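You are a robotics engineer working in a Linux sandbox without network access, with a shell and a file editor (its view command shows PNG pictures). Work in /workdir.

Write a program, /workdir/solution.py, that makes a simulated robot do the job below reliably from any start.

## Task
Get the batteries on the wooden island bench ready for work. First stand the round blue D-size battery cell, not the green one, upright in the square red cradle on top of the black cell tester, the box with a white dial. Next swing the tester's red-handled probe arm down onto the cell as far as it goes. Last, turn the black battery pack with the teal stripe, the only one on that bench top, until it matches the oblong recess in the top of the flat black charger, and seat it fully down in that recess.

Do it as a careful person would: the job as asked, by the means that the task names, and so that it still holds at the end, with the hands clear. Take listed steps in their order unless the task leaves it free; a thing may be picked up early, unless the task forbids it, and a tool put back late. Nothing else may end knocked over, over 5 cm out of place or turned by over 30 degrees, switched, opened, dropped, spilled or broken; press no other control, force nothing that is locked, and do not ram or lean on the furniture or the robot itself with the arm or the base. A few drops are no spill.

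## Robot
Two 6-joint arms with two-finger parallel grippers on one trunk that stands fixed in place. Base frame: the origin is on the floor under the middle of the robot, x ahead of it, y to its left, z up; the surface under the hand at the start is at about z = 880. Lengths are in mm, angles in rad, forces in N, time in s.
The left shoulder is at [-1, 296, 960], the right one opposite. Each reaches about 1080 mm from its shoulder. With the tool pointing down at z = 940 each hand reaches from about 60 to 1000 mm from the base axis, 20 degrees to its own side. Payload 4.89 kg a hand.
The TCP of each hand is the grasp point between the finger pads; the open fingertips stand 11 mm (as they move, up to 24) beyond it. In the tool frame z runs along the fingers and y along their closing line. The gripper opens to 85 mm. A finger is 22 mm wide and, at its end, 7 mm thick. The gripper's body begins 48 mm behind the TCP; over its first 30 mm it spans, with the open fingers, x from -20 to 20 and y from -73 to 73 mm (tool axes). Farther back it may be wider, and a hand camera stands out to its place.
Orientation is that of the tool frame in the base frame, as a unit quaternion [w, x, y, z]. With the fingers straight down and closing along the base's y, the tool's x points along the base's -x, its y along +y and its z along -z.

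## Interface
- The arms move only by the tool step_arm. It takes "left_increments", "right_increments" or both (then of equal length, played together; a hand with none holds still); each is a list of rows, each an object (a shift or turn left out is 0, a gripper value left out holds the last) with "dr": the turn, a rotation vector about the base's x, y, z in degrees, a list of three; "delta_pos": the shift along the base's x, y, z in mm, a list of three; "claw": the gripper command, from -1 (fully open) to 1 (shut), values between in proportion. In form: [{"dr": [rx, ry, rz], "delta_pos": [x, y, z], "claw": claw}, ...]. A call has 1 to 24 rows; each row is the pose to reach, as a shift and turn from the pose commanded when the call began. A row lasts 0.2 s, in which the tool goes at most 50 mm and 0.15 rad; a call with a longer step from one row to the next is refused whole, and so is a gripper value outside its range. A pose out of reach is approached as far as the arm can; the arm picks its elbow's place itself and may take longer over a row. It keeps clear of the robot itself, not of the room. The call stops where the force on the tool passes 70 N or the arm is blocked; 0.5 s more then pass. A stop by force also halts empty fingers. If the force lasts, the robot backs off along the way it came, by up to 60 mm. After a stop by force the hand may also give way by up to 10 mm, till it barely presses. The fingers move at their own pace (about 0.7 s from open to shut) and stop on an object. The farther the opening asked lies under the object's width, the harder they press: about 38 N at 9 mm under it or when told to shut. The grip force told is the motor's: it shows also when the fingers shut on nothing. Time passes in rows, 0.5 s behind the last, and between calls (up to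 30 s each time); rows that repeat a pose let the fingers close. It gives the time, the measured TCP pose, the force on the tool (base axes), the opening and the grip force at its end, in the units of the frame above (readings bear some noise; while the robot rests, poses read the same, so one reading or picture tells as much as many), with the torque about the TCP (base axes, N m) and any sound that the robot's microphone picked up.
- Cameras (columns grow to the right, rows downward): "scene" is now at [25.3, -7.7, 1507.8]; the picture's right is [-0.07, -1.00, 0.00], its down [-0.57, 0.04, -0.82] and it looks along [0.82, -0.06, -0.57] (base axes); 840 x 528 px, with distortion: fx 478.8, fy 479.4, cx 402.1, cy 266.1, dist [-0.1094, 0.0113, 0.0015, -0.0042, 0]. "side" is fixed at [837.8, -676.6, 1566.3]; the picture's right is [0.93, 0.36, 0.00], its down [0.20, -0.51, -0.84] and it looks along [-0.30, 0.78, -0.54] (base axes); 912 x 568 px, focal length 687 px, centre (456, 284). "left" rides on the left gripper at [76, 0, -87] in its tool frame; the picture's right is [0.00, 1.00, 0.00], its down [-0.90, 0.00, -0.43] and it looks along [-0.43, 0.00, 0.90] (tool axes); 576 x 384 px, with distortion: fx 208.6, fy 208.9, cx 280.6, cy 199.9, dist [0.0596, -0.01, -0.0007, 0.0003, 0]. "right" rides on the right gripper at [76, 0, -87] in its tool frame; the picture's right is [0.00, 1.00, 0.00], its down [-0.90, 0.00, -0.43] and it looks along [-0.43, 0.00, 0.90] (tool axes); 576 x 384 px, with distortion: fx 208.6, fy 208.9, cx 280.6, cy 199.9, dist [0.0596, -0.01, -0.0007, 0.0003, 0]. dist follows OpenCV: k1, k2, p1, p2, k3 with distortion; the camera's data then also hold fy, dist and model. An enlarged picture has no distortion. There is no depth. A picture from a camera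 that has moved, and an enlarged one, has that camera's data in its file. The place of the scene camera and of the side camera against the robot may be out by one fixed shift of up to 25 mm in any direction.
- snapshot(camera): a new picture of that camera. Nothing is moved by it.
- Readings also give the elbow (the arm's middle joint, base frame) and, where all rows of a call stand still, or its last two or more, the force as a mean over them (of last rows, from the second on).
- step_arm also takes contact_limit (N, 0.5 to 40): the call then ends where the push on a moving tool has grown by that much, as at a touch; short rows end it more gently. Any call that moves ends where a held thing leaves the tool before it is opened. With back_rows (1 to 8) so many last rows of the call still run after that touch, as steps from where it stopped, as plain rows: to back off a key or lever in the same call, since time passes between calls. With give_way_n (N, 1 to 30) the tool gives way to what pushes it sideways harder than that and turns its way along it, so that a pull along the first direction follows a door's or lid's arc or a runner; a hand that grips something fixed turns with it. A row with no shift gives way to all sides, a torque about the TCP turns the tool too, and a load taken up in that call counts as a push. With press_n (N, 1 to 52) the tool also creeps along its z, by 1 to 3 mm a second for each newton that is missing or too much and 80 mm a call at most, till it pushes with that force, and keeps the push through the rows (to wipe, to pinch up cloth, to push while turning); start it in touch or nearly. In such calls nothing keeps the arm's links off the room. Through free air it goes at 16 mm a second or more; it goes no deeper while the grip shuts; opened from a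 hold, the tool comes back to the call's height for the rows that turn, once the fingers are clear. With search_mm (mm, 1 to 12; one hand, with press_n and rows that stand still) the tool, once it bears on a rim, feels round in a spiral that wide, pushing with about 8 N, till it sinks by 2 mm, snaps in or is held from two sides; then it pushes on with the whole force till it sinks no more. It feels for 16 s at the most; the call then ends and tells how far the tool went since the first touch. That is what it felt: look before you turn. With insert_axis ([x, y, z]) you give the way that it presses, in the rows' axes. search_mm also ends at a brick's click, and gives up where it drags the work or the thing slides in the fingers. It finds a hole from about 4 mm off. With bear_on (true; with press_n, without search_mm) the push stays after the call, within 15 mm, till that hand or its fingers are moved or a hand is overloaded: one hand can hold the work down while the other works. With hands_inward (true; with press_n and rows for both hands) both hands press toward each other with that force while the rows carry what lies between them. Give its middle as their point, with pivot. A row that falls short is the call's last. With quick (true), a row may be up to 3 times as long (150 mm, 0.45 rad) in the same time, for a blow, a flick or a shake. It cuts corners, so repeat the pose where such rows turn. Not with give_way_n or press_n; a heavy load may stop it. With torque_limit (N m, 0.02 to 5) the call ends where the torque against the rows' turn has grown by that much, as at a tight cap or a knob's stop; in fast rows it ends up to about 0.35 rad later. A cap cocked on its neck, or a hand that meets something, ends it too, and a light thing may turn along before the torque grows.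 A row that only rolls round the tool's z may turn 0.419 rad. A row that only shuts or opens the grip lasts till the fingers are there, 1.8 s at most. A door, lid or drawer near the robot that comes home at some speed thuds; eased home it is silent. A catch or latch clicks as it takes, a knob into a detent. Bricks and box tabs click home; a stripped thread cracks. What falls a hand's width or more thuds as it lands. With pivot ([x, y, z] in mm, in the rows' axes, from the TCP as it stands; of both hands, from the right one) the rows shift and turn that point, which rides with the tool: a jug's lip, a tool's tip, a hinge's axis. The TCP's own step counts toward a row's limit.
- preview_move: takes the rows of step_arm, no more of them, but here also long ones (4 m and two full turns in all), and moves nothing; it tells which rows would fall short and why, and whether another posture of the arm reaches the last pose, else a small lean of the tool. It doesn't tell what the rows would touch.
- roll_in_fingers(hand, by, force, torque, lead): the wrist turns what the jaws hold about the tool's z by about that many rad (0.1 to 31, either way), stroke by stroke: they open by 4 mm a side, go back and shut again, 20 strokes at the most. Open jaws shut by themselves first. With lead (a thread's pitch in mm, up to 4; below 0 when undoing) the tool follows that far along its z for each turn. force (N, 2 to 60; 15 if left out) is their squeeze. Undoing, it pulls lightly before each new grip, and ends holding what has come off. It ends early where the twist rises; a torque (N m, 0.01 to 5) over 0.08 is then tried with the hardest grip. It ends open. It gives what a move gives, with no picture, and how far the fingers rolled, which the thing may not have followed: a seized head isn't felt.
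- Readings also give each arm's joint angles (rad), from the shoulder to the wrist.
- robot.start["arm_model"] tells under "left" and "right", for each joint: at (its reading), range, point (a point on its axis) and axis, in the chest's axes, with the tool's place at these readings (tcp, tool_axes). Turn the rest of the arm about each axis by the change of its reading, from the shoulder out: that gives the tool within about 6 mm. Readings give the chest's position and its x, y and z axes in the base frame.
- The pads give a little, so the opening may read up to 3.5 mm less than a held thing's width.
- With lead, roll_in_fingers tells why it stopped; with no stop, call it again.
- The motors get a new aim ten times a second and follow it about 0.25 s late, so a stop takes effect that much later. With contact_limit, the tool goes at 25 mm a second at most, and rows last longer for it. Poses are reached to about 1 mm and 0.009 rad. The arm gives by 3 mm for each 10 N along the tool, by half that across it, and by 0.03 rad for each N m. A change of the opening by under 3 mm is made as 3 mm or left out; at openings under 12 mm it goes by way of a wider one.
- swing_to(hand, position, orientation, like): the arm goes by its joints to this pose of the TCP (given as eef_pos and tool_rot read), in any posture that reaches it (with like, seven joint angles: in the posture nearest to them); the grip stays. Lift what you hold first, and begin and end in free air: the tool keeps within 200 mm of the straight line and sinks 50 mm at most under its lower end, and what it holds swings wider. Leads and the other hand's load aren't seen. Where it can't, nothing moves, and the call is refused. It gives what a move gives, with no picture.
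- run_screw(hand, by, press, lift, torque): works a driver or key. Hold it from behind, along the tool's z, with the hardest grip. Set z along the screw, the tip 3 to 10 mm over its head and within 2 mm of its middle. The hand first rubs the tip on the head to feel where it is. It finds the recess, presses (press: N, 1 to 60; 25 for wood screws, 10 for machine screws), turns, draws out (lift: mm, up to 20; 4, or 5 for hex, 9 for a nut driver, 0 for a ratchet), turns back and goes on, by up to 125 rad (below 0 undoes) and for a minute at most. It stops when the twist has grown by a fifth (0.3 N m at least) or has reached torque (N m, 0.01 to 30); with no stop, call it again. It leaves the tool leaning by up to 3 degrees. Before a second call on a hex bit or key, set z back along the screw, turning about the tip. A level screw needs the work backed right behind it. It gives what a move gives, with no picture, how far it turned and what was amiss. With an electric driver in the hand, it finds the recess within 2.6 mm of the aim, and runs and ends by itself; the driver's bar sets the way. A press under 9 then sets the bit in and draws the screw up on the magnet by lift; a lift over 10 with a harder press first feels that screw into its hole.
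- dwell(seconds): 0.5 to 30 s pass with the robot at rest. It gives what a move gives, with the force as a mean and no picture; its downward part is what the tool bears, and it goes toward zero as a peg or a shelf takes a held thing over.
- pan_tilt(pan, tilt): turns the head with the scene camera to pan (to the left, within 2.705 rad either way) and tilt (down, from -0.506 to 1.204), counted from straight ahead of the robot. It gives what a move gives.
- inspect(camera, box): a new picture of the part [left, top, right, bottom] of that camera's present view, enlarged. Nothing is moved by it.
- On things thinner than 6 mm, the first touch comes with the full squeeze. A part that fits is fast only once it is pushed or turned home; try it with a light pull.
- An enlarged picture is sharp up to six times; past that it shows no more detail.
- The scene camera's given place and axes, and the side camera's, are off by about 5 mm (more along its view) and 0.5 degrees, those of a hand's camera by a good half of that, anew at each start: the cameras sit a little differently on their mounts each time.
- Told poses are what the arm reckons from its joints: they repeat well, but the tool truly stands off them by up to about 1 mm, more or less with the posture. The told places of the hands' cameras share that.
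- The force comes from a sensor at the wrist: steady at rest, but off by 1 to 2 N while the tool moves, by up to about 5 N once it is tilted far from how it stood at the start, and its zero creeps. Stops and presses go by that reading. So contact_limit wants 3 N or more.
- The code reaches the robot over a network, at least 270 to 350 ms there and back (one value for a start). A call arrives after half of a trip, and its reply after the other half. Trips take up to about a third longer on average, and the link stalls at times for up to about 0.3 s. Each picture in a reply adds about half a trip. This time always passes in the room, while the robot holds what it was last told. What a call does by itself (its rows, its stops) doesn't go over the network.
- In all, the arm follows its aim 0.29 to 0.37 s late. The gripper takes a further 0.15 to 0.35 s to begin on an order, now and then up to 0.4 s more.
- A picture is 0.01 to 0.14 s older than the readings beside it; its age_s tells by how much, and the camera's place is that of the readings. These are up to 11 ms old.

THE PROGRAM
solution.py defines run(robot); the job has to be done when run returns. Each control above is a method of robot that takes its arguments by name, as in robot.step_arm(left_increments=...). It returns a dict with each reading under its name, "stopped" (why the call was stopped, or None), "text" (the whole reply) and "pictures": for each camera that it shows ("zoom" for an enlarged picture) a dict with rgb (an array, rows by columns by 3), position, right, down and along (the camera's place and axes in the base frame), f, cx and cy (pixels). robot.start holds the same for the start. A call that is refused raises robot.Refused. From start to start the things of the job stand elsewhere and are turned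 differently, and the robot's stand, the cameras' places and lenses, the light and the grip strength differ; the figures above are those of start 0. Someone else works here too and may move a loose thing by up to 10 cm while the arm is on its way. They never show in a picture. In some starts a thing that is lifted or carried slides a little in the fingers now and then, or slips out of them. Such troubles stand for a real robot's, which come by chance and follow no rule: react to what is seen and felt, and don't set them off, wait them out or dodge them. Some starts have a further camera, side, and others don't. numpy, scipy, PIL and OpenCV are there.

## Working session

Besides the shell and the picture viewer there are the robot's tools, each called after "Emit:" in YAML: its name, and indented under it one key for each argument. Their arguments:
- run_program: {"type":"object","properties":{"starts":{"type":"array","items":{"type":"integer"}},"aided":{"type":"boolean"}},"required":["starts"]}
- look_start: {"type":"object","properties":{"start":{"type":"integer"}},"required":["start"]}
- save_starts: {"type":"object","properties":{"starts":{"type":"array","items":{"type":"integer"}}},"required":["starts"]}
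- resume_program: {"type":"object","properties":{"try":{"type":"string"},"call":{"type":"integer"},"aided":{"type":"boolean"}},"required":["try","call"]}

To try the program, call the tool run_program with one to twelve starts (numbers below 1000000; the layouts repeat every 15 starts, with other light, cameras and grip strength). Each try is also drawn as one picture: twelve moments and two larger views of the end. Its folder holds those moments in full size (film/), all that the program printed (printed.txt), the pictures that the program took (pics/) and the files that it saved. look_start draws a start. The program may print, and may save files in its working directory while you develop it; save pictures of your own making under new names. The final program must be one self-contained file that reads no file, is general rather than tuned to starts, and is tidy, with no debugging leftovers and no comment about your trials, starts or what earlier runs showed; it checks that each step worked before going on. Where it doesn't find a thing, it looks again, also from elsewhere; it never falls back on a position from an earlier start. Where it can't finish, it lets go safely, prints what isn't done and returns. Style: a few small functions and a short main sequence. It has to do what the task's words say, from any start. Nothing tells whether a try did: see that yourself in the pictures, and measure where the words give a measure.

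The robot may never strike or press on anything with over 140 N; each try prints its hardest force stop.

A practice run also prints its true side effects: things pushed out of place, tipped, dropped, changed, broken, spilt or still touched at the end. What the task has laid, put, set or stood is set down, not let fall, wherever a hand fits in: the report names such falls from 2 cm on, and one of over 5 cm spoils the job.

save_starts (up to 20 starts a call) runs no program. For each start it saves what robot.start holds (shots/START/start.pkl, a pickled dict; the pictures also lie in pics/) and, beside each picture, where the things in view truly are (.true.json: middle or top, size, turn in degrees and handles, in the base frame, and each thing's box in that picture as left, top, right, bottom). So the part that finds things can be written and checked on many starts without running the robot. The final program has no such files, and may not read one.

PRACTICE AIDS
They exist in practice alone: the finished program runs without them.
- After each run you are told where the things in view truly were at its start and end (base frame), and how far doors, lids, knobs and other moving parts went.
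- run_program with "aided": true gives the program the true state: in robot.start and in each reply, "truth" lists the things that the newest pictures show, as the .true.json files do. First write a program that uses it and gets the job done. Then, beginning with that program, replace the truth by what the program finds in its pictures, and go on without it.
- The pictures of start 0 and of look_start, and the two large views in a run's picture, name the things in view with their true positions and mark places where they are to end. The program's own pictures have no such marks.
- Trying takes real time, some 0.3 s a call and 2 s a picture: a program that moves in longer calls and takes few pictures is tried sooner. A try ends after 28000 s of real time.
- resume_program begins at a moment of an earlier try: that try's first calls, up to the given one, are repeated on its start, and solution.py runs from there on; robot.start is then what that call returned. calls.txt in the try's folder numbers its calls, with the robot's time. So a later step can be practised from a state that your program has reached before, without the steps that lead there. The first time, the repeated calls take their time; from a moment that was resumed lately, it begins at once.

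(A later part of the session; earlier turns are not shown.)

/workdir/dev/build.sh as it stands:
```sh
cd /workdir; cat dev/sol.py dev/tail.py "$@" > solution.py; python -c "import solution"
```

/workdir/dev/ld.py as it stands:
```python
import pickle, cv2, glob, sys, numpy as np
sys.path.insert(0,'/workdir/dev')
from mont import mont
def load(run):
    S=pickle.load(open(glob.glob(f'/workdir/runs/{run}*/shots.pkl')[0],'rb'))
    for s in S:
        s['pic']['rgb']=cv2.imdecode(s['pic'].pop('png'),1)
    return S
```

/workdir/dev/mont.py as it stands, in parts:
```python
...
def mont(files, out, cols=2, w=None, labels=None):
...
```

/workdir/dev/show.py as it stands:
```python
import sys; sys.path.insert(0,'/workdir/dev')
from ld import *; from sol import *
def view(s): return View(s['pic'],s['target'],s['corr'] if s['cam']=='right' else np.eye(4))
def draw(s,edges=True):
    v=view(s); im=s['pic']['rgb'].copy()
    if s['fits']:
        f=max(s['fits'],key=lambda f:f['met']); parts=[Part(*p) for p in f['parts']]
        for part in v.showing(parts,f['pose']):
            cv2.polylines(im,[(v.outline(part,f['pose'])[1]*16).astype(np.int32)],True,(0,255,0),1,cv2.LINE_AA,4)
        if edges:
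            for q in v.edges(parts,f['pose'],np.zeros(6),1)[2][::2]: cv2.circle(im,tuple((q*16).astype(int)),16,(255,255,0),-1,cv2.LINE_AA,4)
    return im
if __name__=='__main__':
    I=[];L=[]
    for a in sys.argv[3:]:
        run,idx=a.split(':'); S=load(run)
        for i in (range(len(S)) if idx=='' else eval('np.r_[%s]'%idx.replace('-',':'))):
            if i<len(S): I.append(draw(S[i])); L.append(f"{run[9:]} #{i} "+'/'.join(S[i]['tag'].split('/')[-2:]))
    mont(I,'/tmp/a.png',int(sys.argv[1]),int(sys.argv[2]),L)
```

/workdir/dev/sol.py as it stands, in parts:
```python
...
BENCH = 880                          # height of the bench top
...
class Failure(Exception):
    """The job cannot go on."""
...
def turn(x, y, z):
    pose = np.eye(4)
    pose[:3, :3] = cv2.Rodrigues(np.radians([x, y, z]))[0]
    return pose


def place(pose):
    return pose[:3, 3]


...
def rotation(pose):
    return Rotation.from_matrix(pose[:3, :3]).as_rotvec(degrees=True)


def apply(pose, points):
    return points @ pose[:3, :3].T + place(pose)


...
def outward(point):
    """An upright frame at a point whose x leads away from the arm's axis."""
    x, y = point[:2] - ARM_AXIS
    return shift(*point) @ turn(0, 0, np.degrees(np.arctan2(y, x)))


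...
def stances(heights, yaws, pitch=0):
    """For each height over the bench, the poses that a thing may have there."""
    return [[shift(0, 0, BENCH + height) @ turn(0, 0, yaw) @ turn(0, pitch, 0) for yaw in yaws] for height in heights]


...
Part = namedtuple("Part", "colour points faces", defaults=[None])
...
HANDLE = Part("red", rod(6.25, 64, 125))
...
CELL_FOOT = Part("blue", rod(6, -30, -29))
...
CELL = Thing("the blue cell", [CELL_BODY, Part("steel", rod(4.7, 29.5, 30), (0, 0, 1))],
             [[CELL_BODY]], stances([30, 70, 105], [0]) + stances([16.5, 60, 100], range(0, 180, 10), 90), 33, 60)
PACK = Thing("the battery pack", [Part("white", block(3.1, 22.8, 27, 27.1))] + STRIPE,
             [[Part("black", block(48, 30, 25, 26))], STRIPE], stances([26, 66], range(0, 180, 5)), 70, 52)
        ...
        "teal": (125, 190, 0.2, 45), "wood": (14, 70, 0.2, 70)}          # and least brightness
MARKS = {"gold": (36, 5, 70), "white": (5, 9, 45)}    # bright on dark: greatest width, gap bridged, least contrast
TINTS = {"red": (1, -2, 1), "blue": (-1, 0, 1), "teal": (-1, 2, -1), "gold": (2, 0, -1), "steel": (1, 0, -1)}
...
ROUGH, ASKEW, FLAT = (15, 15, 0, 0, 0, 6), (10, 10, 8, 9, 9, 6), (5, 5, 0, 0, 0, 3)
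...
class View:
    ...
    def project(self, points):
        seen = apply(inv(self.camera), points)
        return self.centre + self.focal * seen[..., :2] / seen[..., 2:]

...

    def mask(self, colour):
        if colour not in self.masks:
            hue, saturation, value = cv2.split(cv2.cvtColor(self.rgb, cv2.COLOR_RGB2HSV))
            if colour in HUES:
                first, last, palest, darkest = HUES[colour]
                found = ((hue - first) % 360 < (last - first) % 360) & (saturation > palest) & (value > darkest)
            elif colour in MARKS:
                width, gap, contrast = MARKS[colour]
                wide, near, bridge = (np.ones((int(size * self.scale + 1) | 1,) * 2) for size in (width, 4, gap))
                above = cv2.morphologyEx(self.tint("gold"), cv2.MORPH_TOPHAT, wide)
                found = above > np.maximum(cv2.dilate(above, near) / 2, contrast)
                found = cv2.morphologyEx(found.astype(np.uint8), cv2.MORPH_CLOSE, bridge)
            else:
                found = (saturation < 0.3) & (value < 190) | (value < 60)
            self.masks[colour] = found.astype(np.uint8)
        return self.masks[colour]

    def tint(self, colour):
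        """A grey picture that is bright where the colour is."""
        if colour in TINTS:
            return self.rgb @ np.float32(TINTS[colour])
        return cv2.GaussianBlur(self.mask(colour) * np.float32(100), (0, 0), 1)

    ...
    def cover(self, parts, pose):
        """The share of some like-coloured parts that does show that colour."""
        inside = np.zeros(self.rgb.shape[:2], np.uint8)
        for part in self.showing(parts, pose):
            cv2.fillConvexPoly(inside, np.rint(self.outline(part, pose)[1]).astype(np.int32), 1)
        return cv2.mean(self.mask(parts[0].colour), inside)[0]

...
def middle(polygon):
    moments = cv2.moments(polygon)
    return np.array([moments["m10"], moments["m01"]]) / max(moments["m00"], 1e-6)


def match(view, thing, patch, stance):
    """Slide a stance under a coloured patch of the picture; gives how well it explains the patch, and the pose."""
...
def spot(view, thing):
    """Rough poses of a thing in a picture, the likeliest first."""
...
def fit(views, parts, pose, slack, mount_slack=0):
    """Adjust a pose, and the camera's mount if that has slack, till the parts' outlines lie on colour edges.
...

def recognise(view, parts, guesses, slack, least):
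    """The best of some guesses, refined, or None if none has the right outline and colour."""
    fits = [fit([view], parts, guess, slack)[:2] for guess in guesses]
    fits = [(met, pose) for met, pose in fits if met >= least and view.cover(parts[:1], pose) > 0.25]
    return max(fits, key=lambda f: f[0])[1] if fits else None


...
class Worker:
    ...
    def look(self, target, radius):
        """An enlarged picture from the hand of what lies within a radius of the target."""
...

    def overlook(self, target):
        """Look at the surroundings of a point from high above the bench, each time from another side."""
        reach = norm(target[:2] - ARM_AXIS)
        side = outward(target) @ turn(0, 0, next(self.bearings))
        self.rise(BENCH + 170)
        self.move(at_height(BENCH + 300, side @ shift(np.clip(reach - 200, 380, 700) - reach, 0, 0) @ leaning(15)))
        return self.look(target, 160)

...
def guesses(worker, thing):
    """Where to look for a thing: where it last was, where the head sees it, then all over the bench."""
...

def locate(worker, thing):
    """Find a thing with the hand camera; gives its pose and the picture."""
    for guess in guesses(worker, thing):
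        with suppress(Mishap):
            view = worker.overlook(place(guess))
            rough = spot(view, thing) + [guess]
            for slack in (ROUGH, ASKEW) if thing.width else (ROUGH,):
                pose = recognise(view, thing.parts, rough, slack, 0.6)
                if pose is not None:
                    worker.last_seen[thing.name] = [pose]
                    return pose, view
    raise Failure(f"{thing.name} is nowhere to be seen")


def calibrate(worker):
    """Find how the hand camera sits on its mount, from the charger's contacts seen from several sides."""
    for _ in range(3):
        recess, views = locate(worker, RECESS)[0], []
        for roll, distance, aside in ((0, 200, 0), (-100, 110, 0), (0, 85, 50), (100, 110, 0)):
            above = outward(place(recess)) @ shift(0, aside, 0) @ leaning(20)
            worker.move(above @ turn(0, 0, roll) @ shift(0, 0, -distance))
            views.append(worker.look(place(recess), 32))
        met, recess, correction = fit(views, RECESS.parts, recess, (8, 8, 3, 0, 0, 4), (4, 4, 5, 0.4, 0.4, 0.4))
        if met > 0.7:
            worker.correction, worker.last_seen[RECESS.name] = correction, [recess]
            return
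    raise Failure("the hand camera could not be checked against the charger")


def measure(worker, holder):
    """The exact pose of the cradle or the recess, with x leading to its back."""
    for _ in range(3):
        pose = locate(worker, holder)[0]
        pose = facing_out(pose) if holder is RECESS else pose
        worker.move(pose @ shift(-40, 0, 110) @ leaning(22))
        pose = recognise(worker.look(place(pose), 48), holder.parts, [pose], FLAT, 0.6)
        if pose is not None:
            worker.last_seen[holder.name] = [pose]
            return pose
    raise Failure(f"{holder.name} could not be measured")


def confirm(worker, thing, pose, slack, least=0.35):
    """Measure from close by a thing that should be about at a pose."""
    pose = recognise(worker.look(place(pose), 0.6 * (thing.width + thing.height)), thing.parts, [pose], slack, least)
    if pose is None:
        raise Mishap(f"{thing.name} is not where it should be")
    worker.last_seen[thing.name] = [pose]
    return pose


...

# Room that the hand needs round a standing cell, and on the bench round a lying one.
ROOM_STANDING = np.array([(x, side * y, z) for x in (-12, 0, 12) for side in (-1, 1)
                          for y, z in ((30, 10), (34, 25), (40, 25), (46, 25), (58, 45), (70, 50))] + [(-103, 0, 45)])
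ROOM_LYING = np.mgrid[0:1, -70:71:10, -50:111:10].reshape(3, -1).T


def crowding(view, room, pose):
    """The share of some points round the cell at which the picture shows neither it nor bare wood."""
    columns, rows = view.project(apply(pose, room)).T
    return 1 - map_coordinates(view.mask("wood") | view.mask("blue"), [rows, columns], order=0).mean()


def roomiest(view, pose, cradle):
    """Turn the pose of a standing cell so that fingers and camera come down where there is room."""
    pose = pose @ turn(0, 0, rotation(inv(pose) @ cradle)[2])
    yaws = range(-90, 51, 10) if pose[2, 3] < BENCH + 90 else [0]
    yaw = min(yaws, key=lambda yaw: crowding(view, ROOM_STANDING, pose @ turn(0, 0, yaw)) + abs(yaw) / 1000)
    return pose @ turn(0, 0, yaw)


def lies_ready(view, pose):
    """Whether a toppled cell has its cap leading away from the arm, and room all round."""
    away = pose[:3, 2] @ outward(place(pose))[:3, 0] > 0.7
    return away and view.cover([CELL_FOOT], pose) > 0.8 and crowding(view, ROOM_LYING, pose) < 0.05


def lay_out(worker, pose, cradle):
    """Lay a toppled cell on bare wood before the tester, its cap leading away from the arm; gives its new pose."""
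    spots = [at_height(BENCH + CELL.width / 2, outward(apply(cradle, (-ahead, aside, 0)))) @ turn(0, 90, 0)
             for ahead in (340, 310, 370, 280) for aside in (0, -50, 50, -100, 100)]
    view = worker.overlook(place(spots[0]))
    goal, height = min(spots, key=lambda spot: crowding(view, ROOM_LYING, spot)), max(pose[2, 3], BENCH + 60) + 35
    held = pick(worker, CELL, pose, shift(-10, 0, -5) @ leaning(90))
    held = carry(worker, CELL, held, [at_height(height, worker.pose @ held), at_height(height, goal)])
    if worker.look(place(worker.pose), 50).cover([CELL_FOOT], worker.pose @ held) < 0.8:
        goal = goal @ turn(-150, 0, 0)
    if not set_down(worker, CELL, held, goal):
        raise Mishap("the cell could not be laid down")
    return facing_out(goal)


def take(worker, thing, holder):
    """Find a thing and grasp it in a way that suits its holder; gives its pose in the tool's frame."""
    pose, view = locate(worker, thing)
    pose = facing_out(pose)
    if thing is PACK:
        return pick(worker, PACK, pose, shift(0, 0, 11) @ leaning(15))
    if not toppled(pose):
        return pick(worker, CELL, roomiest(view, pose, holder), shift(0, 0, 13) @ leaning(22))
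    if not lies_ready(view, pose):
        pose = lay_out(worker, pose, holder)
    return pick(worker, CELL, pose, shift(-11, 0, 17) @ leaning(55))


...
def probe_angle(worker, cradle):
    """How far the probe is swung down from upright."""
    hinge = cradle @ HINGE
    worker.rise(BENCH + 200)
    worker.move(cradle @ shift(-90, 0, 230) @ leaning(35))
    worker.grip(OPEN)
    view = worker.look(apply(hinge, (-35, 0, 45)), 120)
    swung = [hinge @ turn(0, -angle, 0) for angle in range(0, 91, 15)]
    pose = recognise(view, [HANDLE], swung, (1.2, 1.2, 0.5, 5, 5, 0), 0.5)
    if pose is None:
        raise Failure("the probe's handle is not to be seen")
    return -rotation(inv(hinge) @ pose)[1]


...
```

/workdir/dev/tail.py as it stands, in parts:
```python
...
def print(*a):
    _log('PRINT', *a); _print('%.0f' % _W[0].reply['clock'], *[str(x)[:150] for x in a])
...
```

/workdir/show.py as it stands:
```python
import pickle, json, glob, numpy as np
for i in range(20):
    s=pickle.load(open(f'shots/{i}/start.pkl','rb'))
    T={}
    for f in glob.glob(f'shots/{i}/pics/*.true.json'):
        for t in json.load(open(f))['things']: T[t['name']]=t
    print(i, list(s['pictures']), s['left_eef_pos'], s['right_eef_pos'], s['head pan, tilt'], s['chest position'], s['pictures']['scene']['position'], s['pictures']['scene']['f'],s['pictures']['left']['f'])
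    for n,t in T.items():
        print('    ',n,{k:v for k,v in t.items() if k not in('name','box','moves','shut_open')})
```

View /tmp/a.png

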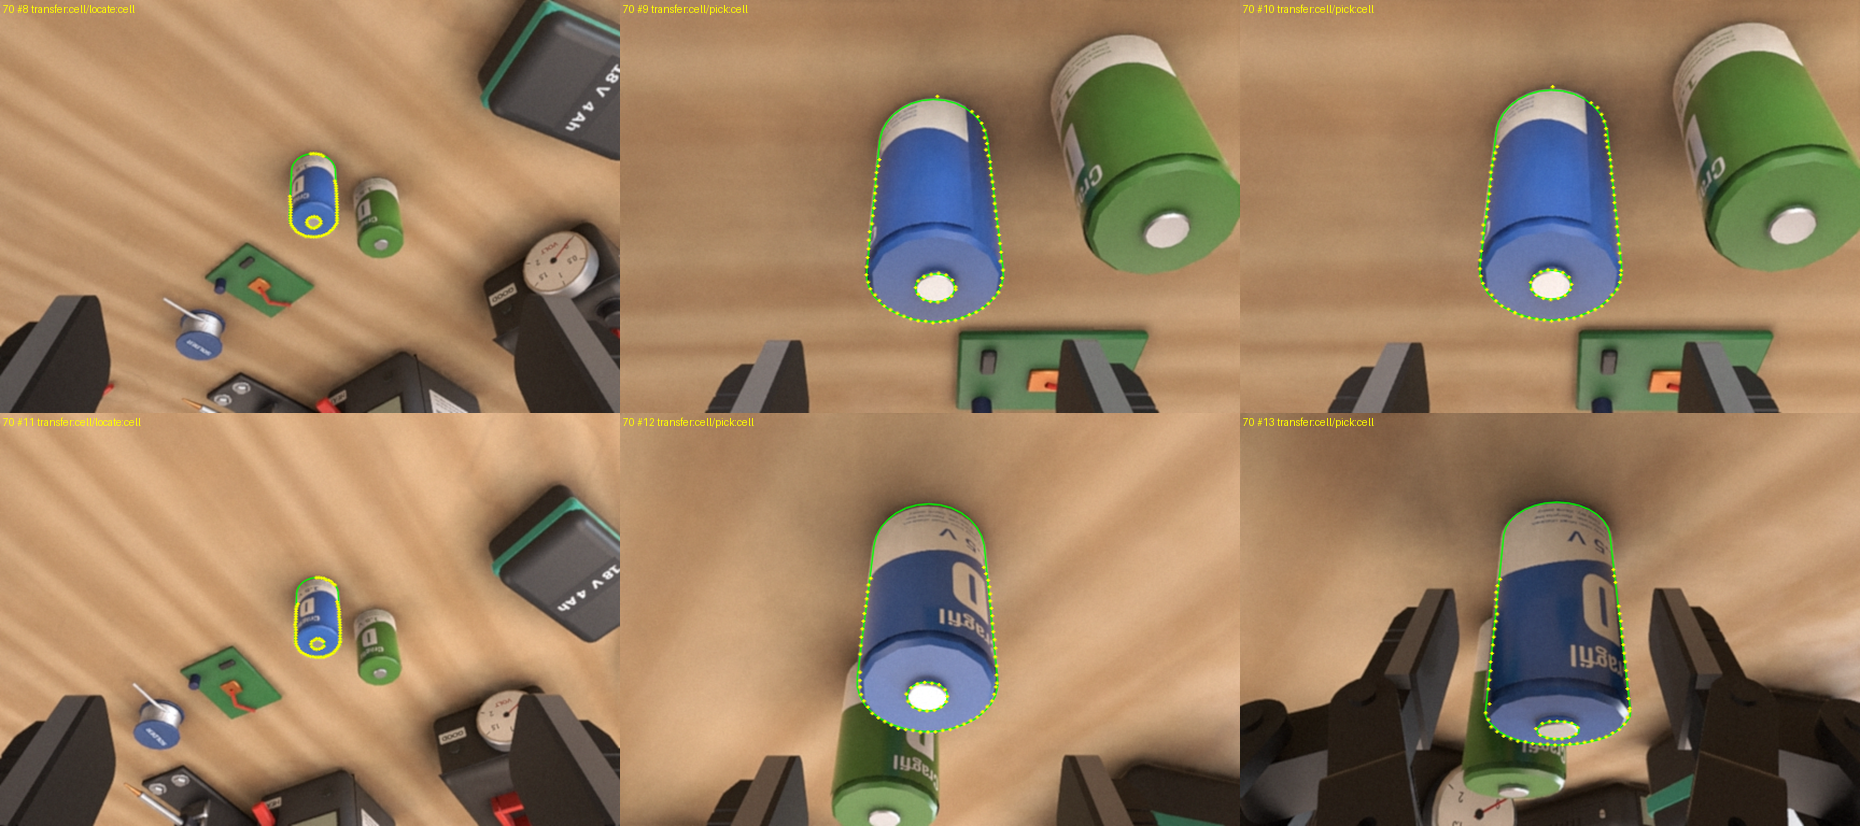

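```bash
cd /workdir && python - <<'EOF'
s=open('dev/sol.py').read()
def rep(a,b,n=1):
    global s
    assert s.count(a)==n,(a,s.count(a))
    s=s.replace(a,b)
rep('''def recognise(view, parts, guesses, slack, least):''','''def recognise(views, parts, guesses, slack, least):''')
rep('''[fit([view], parts, guess, slack)[:2]''','''[fit(views, parts, guess, slack)[:2]''')
rep('''met >= least and view.cover(parts[:1], pose) > 0.25]''','''met >= least and views[-1].cover(parts[:1], pose) > 0.25]''')
rep('''    def overlook(self, target):''','''    def overlook(self, target, back=200):''')
rep('''np.clip(reach - 200, 380, 700)''','''np.clip(reach - back, 380, 800)''')
a=s.index('def locate'); b=s.index('def calibrate')
s=s[:a]+'''def locate(worker, thing):
    """Find a thing with the hand camera, a loose one also from straight above; gives its pose and the pictures."""
    loose = thing is CELL or thing is PACK
    for guess in guesses(worker, thing):
        with suppress(Mishap):
            views = [worker.overlook(place(guess))]
            rough = spot(views[0], thing) + [guess]
            if loose:
                views.append(worker.overlook(place(rough[0]), back=-30))
            for slack in (ROUGH, ASKEW) if loose else (ROUGH,):
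                pose = recognise(views, thing.parts, rough, slack, 0.6)
                if pose is not None:
                    worker.last_seen[thing.name] = [pose]
                    return pose, views
    raise Failure(f"{thing.name} is nowhere to be seen")


'''+s[b:]
rep('''recognise(worker.look(place(pose), 48),''','''recognise([worker.look(place(pose), 48)],''')
rep('''    pose = recognise(worker.look(place(pose), 0.6 * (thing.width + thing.height)), thing.parts, [pose], slack, least)
''','''    view = worker.look(place(pose), 0.6 * (thing.width + thing.height))
    pose = recognise([view], thing.parts, [pose], slack, least)
''')
rep('''recognise(view, [HANDLE]''','''recognise([view], [HANDLE]''')
a=s.index('# Room that the hand'); b=s.index('def lay_out(')
s=s[:a]+'''# Room that the hand needs round a standing cell, and on the bench round a lying one.
FINGER_FLANK = (30, 5), (36, 5), (30, 20), (36, 20), (43, 20), (50, 25), (57, 25), (60, 45), (70, 50)
ROOM_STANDING = np.array([(x, side * y, z) for x in (-20, -7, 7, 20) for side in (-1, 1) for y, z in FINGER_FLANK]
                         + [(x, y, 45) for x in (-115, -90) for y in (-20, 20)])
ROOM_LYING = np.mgrid[0:1, -70:71:10, -50:111:10].reshape(3, -1).T


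def crowding(views, room, pose):
    """The share of some points round the cell behind which no picture shows bare wood."""
    bare = [map_coordinates(view.mask("wood"), view.project(apply(pose, room)).T[::-1], order=0) for view in views]
    return 1 - np.any(bare, axis=0).mean()


def roomiest(views, pose, cradle):
    """Turn the pose of a standing cell so that fingers and camera come down where there is room."""
    pose = pose @ turn(0, 0, rotation(inv(pose) @ cradle)[2])
    yaws = range(-90, 61, 10) if pose[2, 3] < BENCH + 90 else [0]
    yaw = min(yaws, key=lambda yaw: crowding(views, ROOM_STANDING, pose @ turn(0, 0, yaw)) + abs(yaw) / 3000)
    return pose @ turn(0, 0, yaw)


def lies_ready(views, pose):
    """Whether a toppled cell has its cap leading away from the arm, and room all round."""
    away = pose[:3, 2] @ outward(place(pose))[:3, 0] > 0.7
    return away and views[0].cover([CELL_FOOT], pose) > 0.8 and crowding(views, ROOM_LYING, pose) < 0.13


'''+s[b:]
rep('''    view = worker.overlook(place(spots[0]))
''','''    views = [worker.overlook(place(spots[0]))]
''')
rep('''crowding(view, ROOM_LYING, spot))''','''crowding(views, ROOM_LYING, spot))''')
rep('''    pose, view = locate(worker, thing)''','''    pose, views = locate(worker, thing)''')
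rep('''roomiest(view, pose, holder)''','''roomiest(views, pose, holder)''')
rep('''lies_ready(view, pose):
        pose''','''lies_ready(views, pose):
        pose''')
open('dev/sol.py','w').write(s)
EOF
for d in runs/012_*; do echo $d $(grep -c . $d/log.txt) $(python - <<EOF
import sys; sys.path.insert(0,'/workdir/dev')
import pickle
S=pickle.load(open('$d/shots.pkl','rb'))
print([ (i,s['tag'].split('/')[-1],s['cam'][0]) for i,s in enumerate(S) if 'locate' in s['tag'].split('/')[-1] and (s['cam']=='scene' or not s['fits'] or max(f['met'] for f in s['fits'])<0.7)])
EOF
); done; python dev/show.py 3 620 012_start69:0,32-36
```

```text
runs/012_start47 62 []
runs/012_start60 61 []
runs/012_start63 62 []
runs/012_start64 68 [(21, 'locate:pack', 's'), (22, 'locate:pack', 's'), (23, 'locate:pack', 's')]
runs/012_start65 59 []
runs/012_start66 70 [(23, 'locate:pack', 's'), (24, 'locate:pack', 's')]
runs/012_start67 74 []
runs/012_start68 59 []
runs/012_start69 104 [(32, 'locate:pack', 's'), (33, 'locate:pack', 's'), (34, 'locate:pack', 's')]
runs/012_start70 69 [(8, 'locate:cell', 'r')]
runs/012_start71 72 []
runs/012_start72 62 [(21, 'locate:pack', 's'), (22, 'locate:pack', 's')]
```

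View /tmp/a.png

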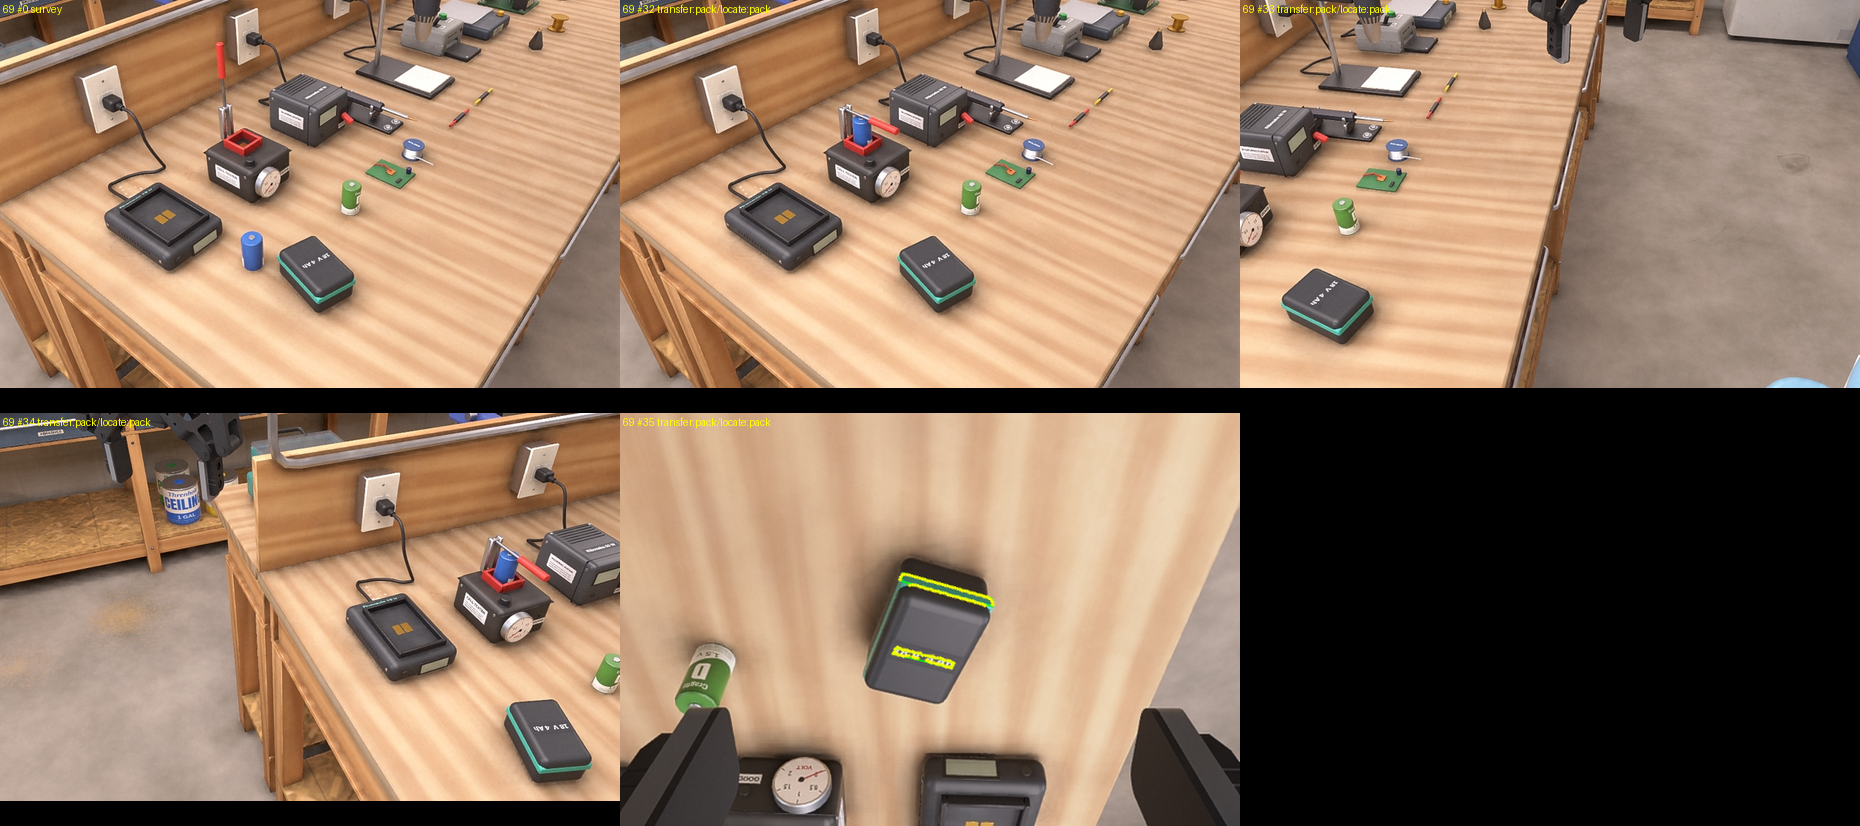

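```bash
cd /workdir && cat > /tmp/d.py <<'EOF'
import sys; sys.path.insert(0,'/workdir/dev')
from show import *
I=[]
for r in (47,60,63,64,65,66,67,68,69,70,71,72):
    S=load(f'012_start{r}'); s=S[0]; v=view(s); t=s['T']['battery pack']
    c=v.project(np.array(t['centre'])+(0,0,26)).astype(int)
    out=[]
    for contour in cv2.findContours(v.mask('white'), cv2.RETR_LIST, cv2.CHAIN_APPROX_SIMPLE)[0]:
        patch = cv2.convexHull(contour).astype(np.float32)
        if norm(middle(patch)-c)<45:
            sc,p=max((match(v,PACK,patch,st) for st in PACK.stances[0]),key=lambda m:m[0])
            out.append((round(cv2.contourArea(patch)/v.scale**2),round(sc,2),[round(v.cover(x,p),2) for x in PACK.signs]))
    print(r,round(v.scale,2),out)
    a=s['pic']['rgb'][c[1]-70:c[1]+70,c[0]-70:c[0]+70]; m=v.mask('white')[c[1]-70:c[1]+70,c[0]-70:c[0]+70]
    I.append(np.hstack([a,np.dstack([m*255]*3)]))
mont(I,'/tmp/a.png',4,480,['']*12)
EOF
python /tmp/d.py
```

```text
47 0.86 [(389, 0.78, [0.97, 0.93])]
60 0.83 [(295, 0.73, [0.97, 0.88])]
63 0.76 [(277, 0.5, [0.94, 0.63])]
64 0.77 [(100, 0.1, [0.93, 0.31]), (113, 0.08, [0.75, 0.29])]
65 0.76 [(316, 0.65, [0.96, 0.79])]
66 0.76 [(144, 0.06, [0.9, 0.24]), (124, 0.04, [0.75, 0.17])]
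67 0.88 [(340, 0.72, [0.97, 0.87])]
68 0.76 [(204, 0.72, [0.96, 0.83])]
69 0.81 [(99, 0.12, [0.92, 0.36]), (107, 0.1, [0.78, 0.47])]
70 0.72 [(222, 0.81, [0.99, 0.93])]
71 0.81 [(240, 0.7, [0.96, 0.83])]
72 0.73 [(109, 0.07, [0.9, 0.29]), (105, 0.06, [0.74, 0.26]), (2, 0.0, [0.59, 0.24])]
```

View /tmp/a.png

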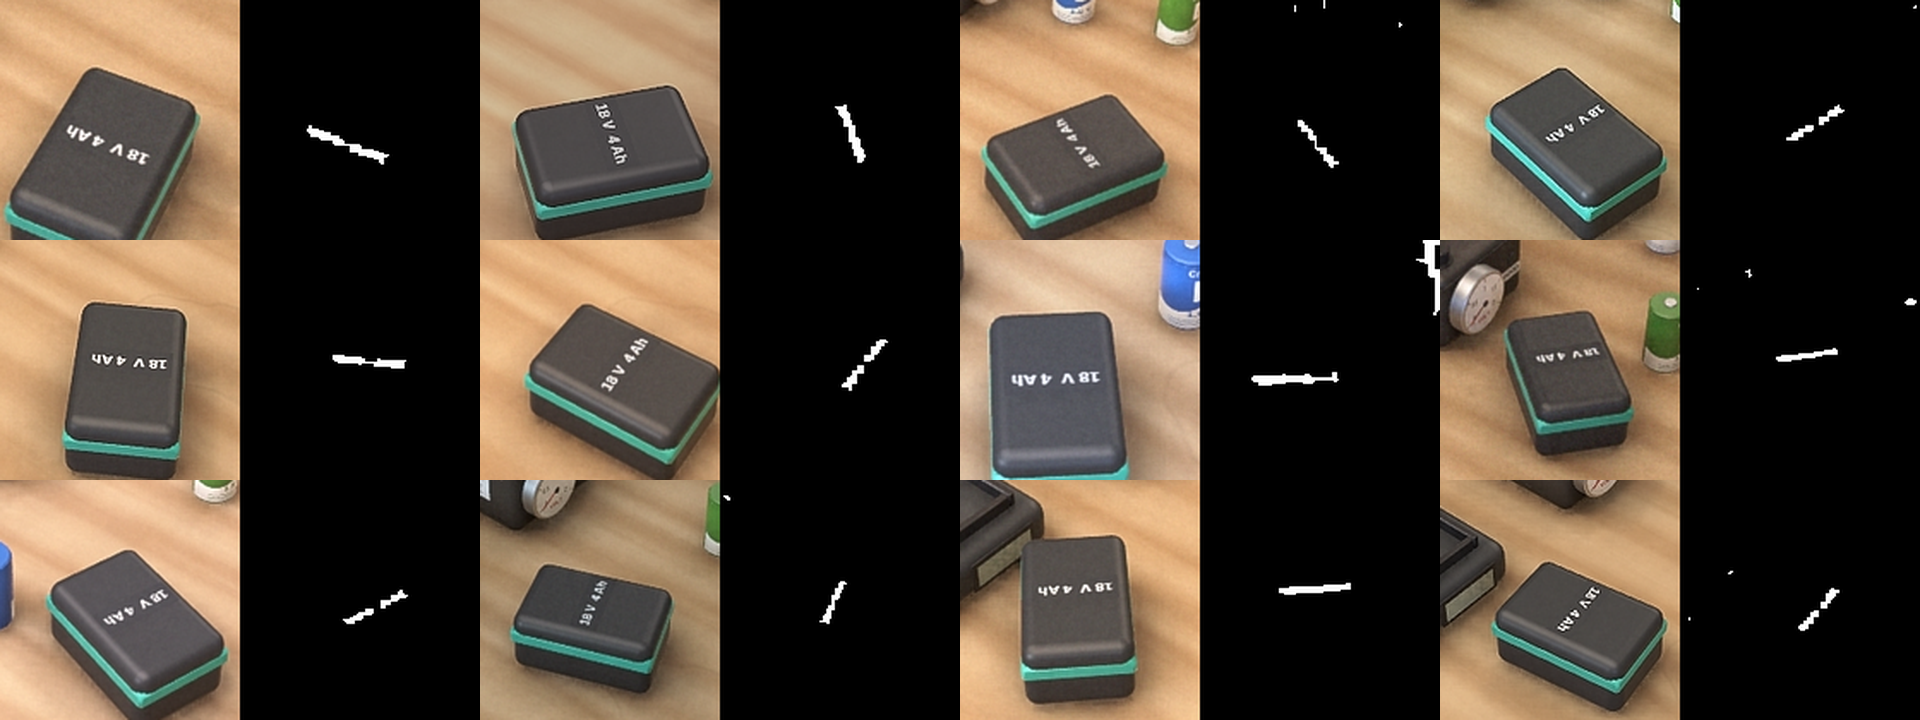

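```bash
cd /workdir && python - <<'EOF'
s=open('dev/sol.py').read()
def rep(a,b,n=1):
    global s
    assert s.count(a)==n,(a,s.count(a))
    s=s.replace(a,b)
rep('''                width, gap, contrast = MARKS[colour]
                wide, near, bridge = (np.ones((int(size * self.scale + 1) | 1,) * 2) for size in (width, 4, gap))
                above = cv2.morphologyEx(self.tint("gold"), cv2.MORPH_TOPHAT, wide)
                found = above > np.maximum(cv2.dilate(above, near) / 2, contrast)
                found = cv2.morphologyEx(found.astype(np.uint8), cv2.MORPH_CLOSE, bridge)
''','''                width, gap, contrast = MARKS[colour]
                above = cv2.morphologyEx(self.tint("gold"), cv2.MORPH_TOPHAT, self.kernel(width))
                found = above > np.maximum(cv2.dilate(above, self.kernel(4)) / 2, contrast)
                found = cv2.morphologyEx(found.astype(np.uint8), cv2.MORPH_CLOSE, self.kernel(gap, cv2.MORPH_ELLIPSE))
''')
rep('''    def mask(self, colour):
''','''    def kernel(self, size, shape=cv2.MORPH_RECT):
        return cv2.getStructuringElement(shape, (int(size * self.scale + 1) | 1,) * 2)

    def mask(self, colour):
''')
rep('"white": (5, 9, 45)','"white": (5, 13, 45)')
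open('dev/sol.py','w').write(s)
EOF
python /tmp/d.py
cat > /tmp/e.py <<'EOF'
import sys, time; sys.path.insert(0,'/workdir/dev')
from show import *
D={}
for r in (47,60,63,64,65,66,67,68,69,70,71,72):
    for i,s in enumerate(load(f'012_start{r}')):
        if s['fits'] and s['fits'][0]['parts'][0][0] in ('white','gold') and s['tag']!='calibrate':
            f=max(s['fits'],key=lambda f:f['met']); t=time.time()
            met,p,_=fit([view(s)],[Part(*x) for x in f['parts']],f['guess'],f['slack'])
            D.setdefault((f['parts'][0][0],s['tag'].split('/')[-1]),[]).append((f['met'],met,norm(place(p)-place(f['pose'])),time.time()-t))
for k,v in D.items(): v=np.array(v); print(k,len(v),v.min(0).round(2),v.mean(0).round(2),v.max(0).round(2))
EOF
python /tmp/e.py
```

```text
47 0.86 [(389, 0.78, [0.97, 0.93])]
60 0.83 [(295, 0.73, [0.97, 0.88])]
63 0.76 [(277, 0.5, [0.94, 0.63])]
64 0.77 [(271, 0.67, [0.94, 0.83])]
65 0.76 [(316, 0.65, [0.96, 0.79])]
66 0.76 [(335, 0.59, [0.95, 0.7])]
67 0.88 [(243, 0.52, [0.97, 0.81]), (39, 0.0, [0.73, 0.56])]
68 0.76 [(204, 0.72, [0.96, 0.83])]
69 0.81 [(269, 0.8, [0.97, 0.91])]
70 0.72 [(222, 0.81, [0.99, 0.93])]
71 0.81 [(96, 0.23, [0.87, 0.76]), (98, 0.21, [0.81, 0.77])]
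72 0.73 [(274, 0.67, [0.95, 0.81]), (2, 0.0, [0.59, 0.24])]
('gold', 'locate:recess') 24 [0.99 0.99 0.   0.03] [1.   1.   0.   0.03] [1.   1.   0.   0.05]
('gold', 'measure:recess') 12 [0.95 0.95 0.   0.03] [0.95 0.95 0.   0.03] [0.96 0.96 0.   0.04]
('white', 'locate:pack') 14 [0.87 0.89 0.01 0.06] [0.92 0.92 0.13 0.07] [0.95 0.96 0.35 0.1 ]
('white', 'pick:pack') 42 [0.89 0.88 0.04 0.08] [0.93 0.9  0.14 0.08] [0.96 0.92 0.42 0.1 ]
('white', 'carry:pack') 36 [0.88 0.88 0.02 0.08] [0.92 0.89 0.08 0.08] [0.95 0.91 0.15 0.09]
('white', 'set_down:pack') 24 [0.88 0.88 0.02 0.07] [0.93 0.9  0.1  0.08] [0.96 0.91 0.24 0.1 ]
```

```bash
cd /workdir && python - <<'EOF'
s=open('dev/sol.py').read()
def rep(a,b,n=1):
    global s
    assert s.count(a)==n,(a,s.count(a))
    s=s.replace(a,b)
rep('''    def kernel(self, size, shape=cv2.MORPH_RECT):
        return cv2.getStructuringElement(shape, (int(size * self.scale + 1) | 1,) * 2)
''','''    def square(self, size):
        return np.ones((int(size * self.scale + 1) | 1,) * 2, np.uint8)

    def disc(self, size):
        half = len(self.square(size)) // 2
        return np.uint8(np.hypot(*np.ogrid[-half:half + 1, -half:half + 1]) < half + 0.5)
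''')
rep('self.kernel(gap, cv2.MORPH_ELLIPSE)','self.disc(gap)')
s=s.replace('self.kernel(','self.square(')
rep('"white": (5, 13, 45)','"white": (5, 16, 45)')
open('dev/sol.py','w').write(s)
EOF
python /tmp/d.py; python /tmp/e.py; sh dev/build.sh
```

```text
47 0.86 [(389, 0.78, [0.97, 0.93])]
60 0.83 [(295, 0.73, [0.97, 0.88])]
63 0.76 [(277, 0.5, [0.94, 0.63])]
64 0.77 [(271, 0.67, [0.94, 0.83])]
65 0.76 [(316, 0.65, [0.96, 0.79])]
66 0.76 [(335, 0.59, [0.95, 0.7])]
67 0.88 [(340, 0.72, [0.97, 0.87])]
68 0.76 [(204, 0.72, [0.96, 0.83])]
69 0.81 [(269, 0.8, [0.97, 0.91])]
70 0.72 [(222, 0.81, [0.99, 0.93])]
71 0.81 [(240, 0.7, [0.96, 0.83])]
72 0.73 [(274, 0.67, [0.95, 0.81]), (2, 0.0, [0.59, 0.24])]
('gold', 'locate:recess') 24 [0.99 0.99 0.   0.03] [1.   1.   0.   0.03] [1.   1.   0.   0.04]
('gold', 'measure:recess') 12 [0.95 0.95 0.   0.03] [0.95 0.95 0.   0.03] [0.96 0.96 0.   0.04]
('white', 'locate:pack') 14 [0.87 0.89 0.01 0.06] [0.92 0.93 0.13 0.07] [0.95 0.96 0.3  0.1 ]
('white', 'pick:pack') 42 [0.89 0.88 0.04 0.07] [0.93 0.91 0.15 0.09] [0.96 0.92 0.43 0.11]
('white', 'carry:pack') 36 [0.88 0.89 0.03 0.07] [0.92 0.9  0.09 0.09] [0.95 0.92 0.16 0.1 ]
('white', 'set_down:pack') 24 [0.88 0.89 0.04 0.08] [0.93 0.9  0.13 0.08] [0.96 0.94 0.27 0.09]
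```

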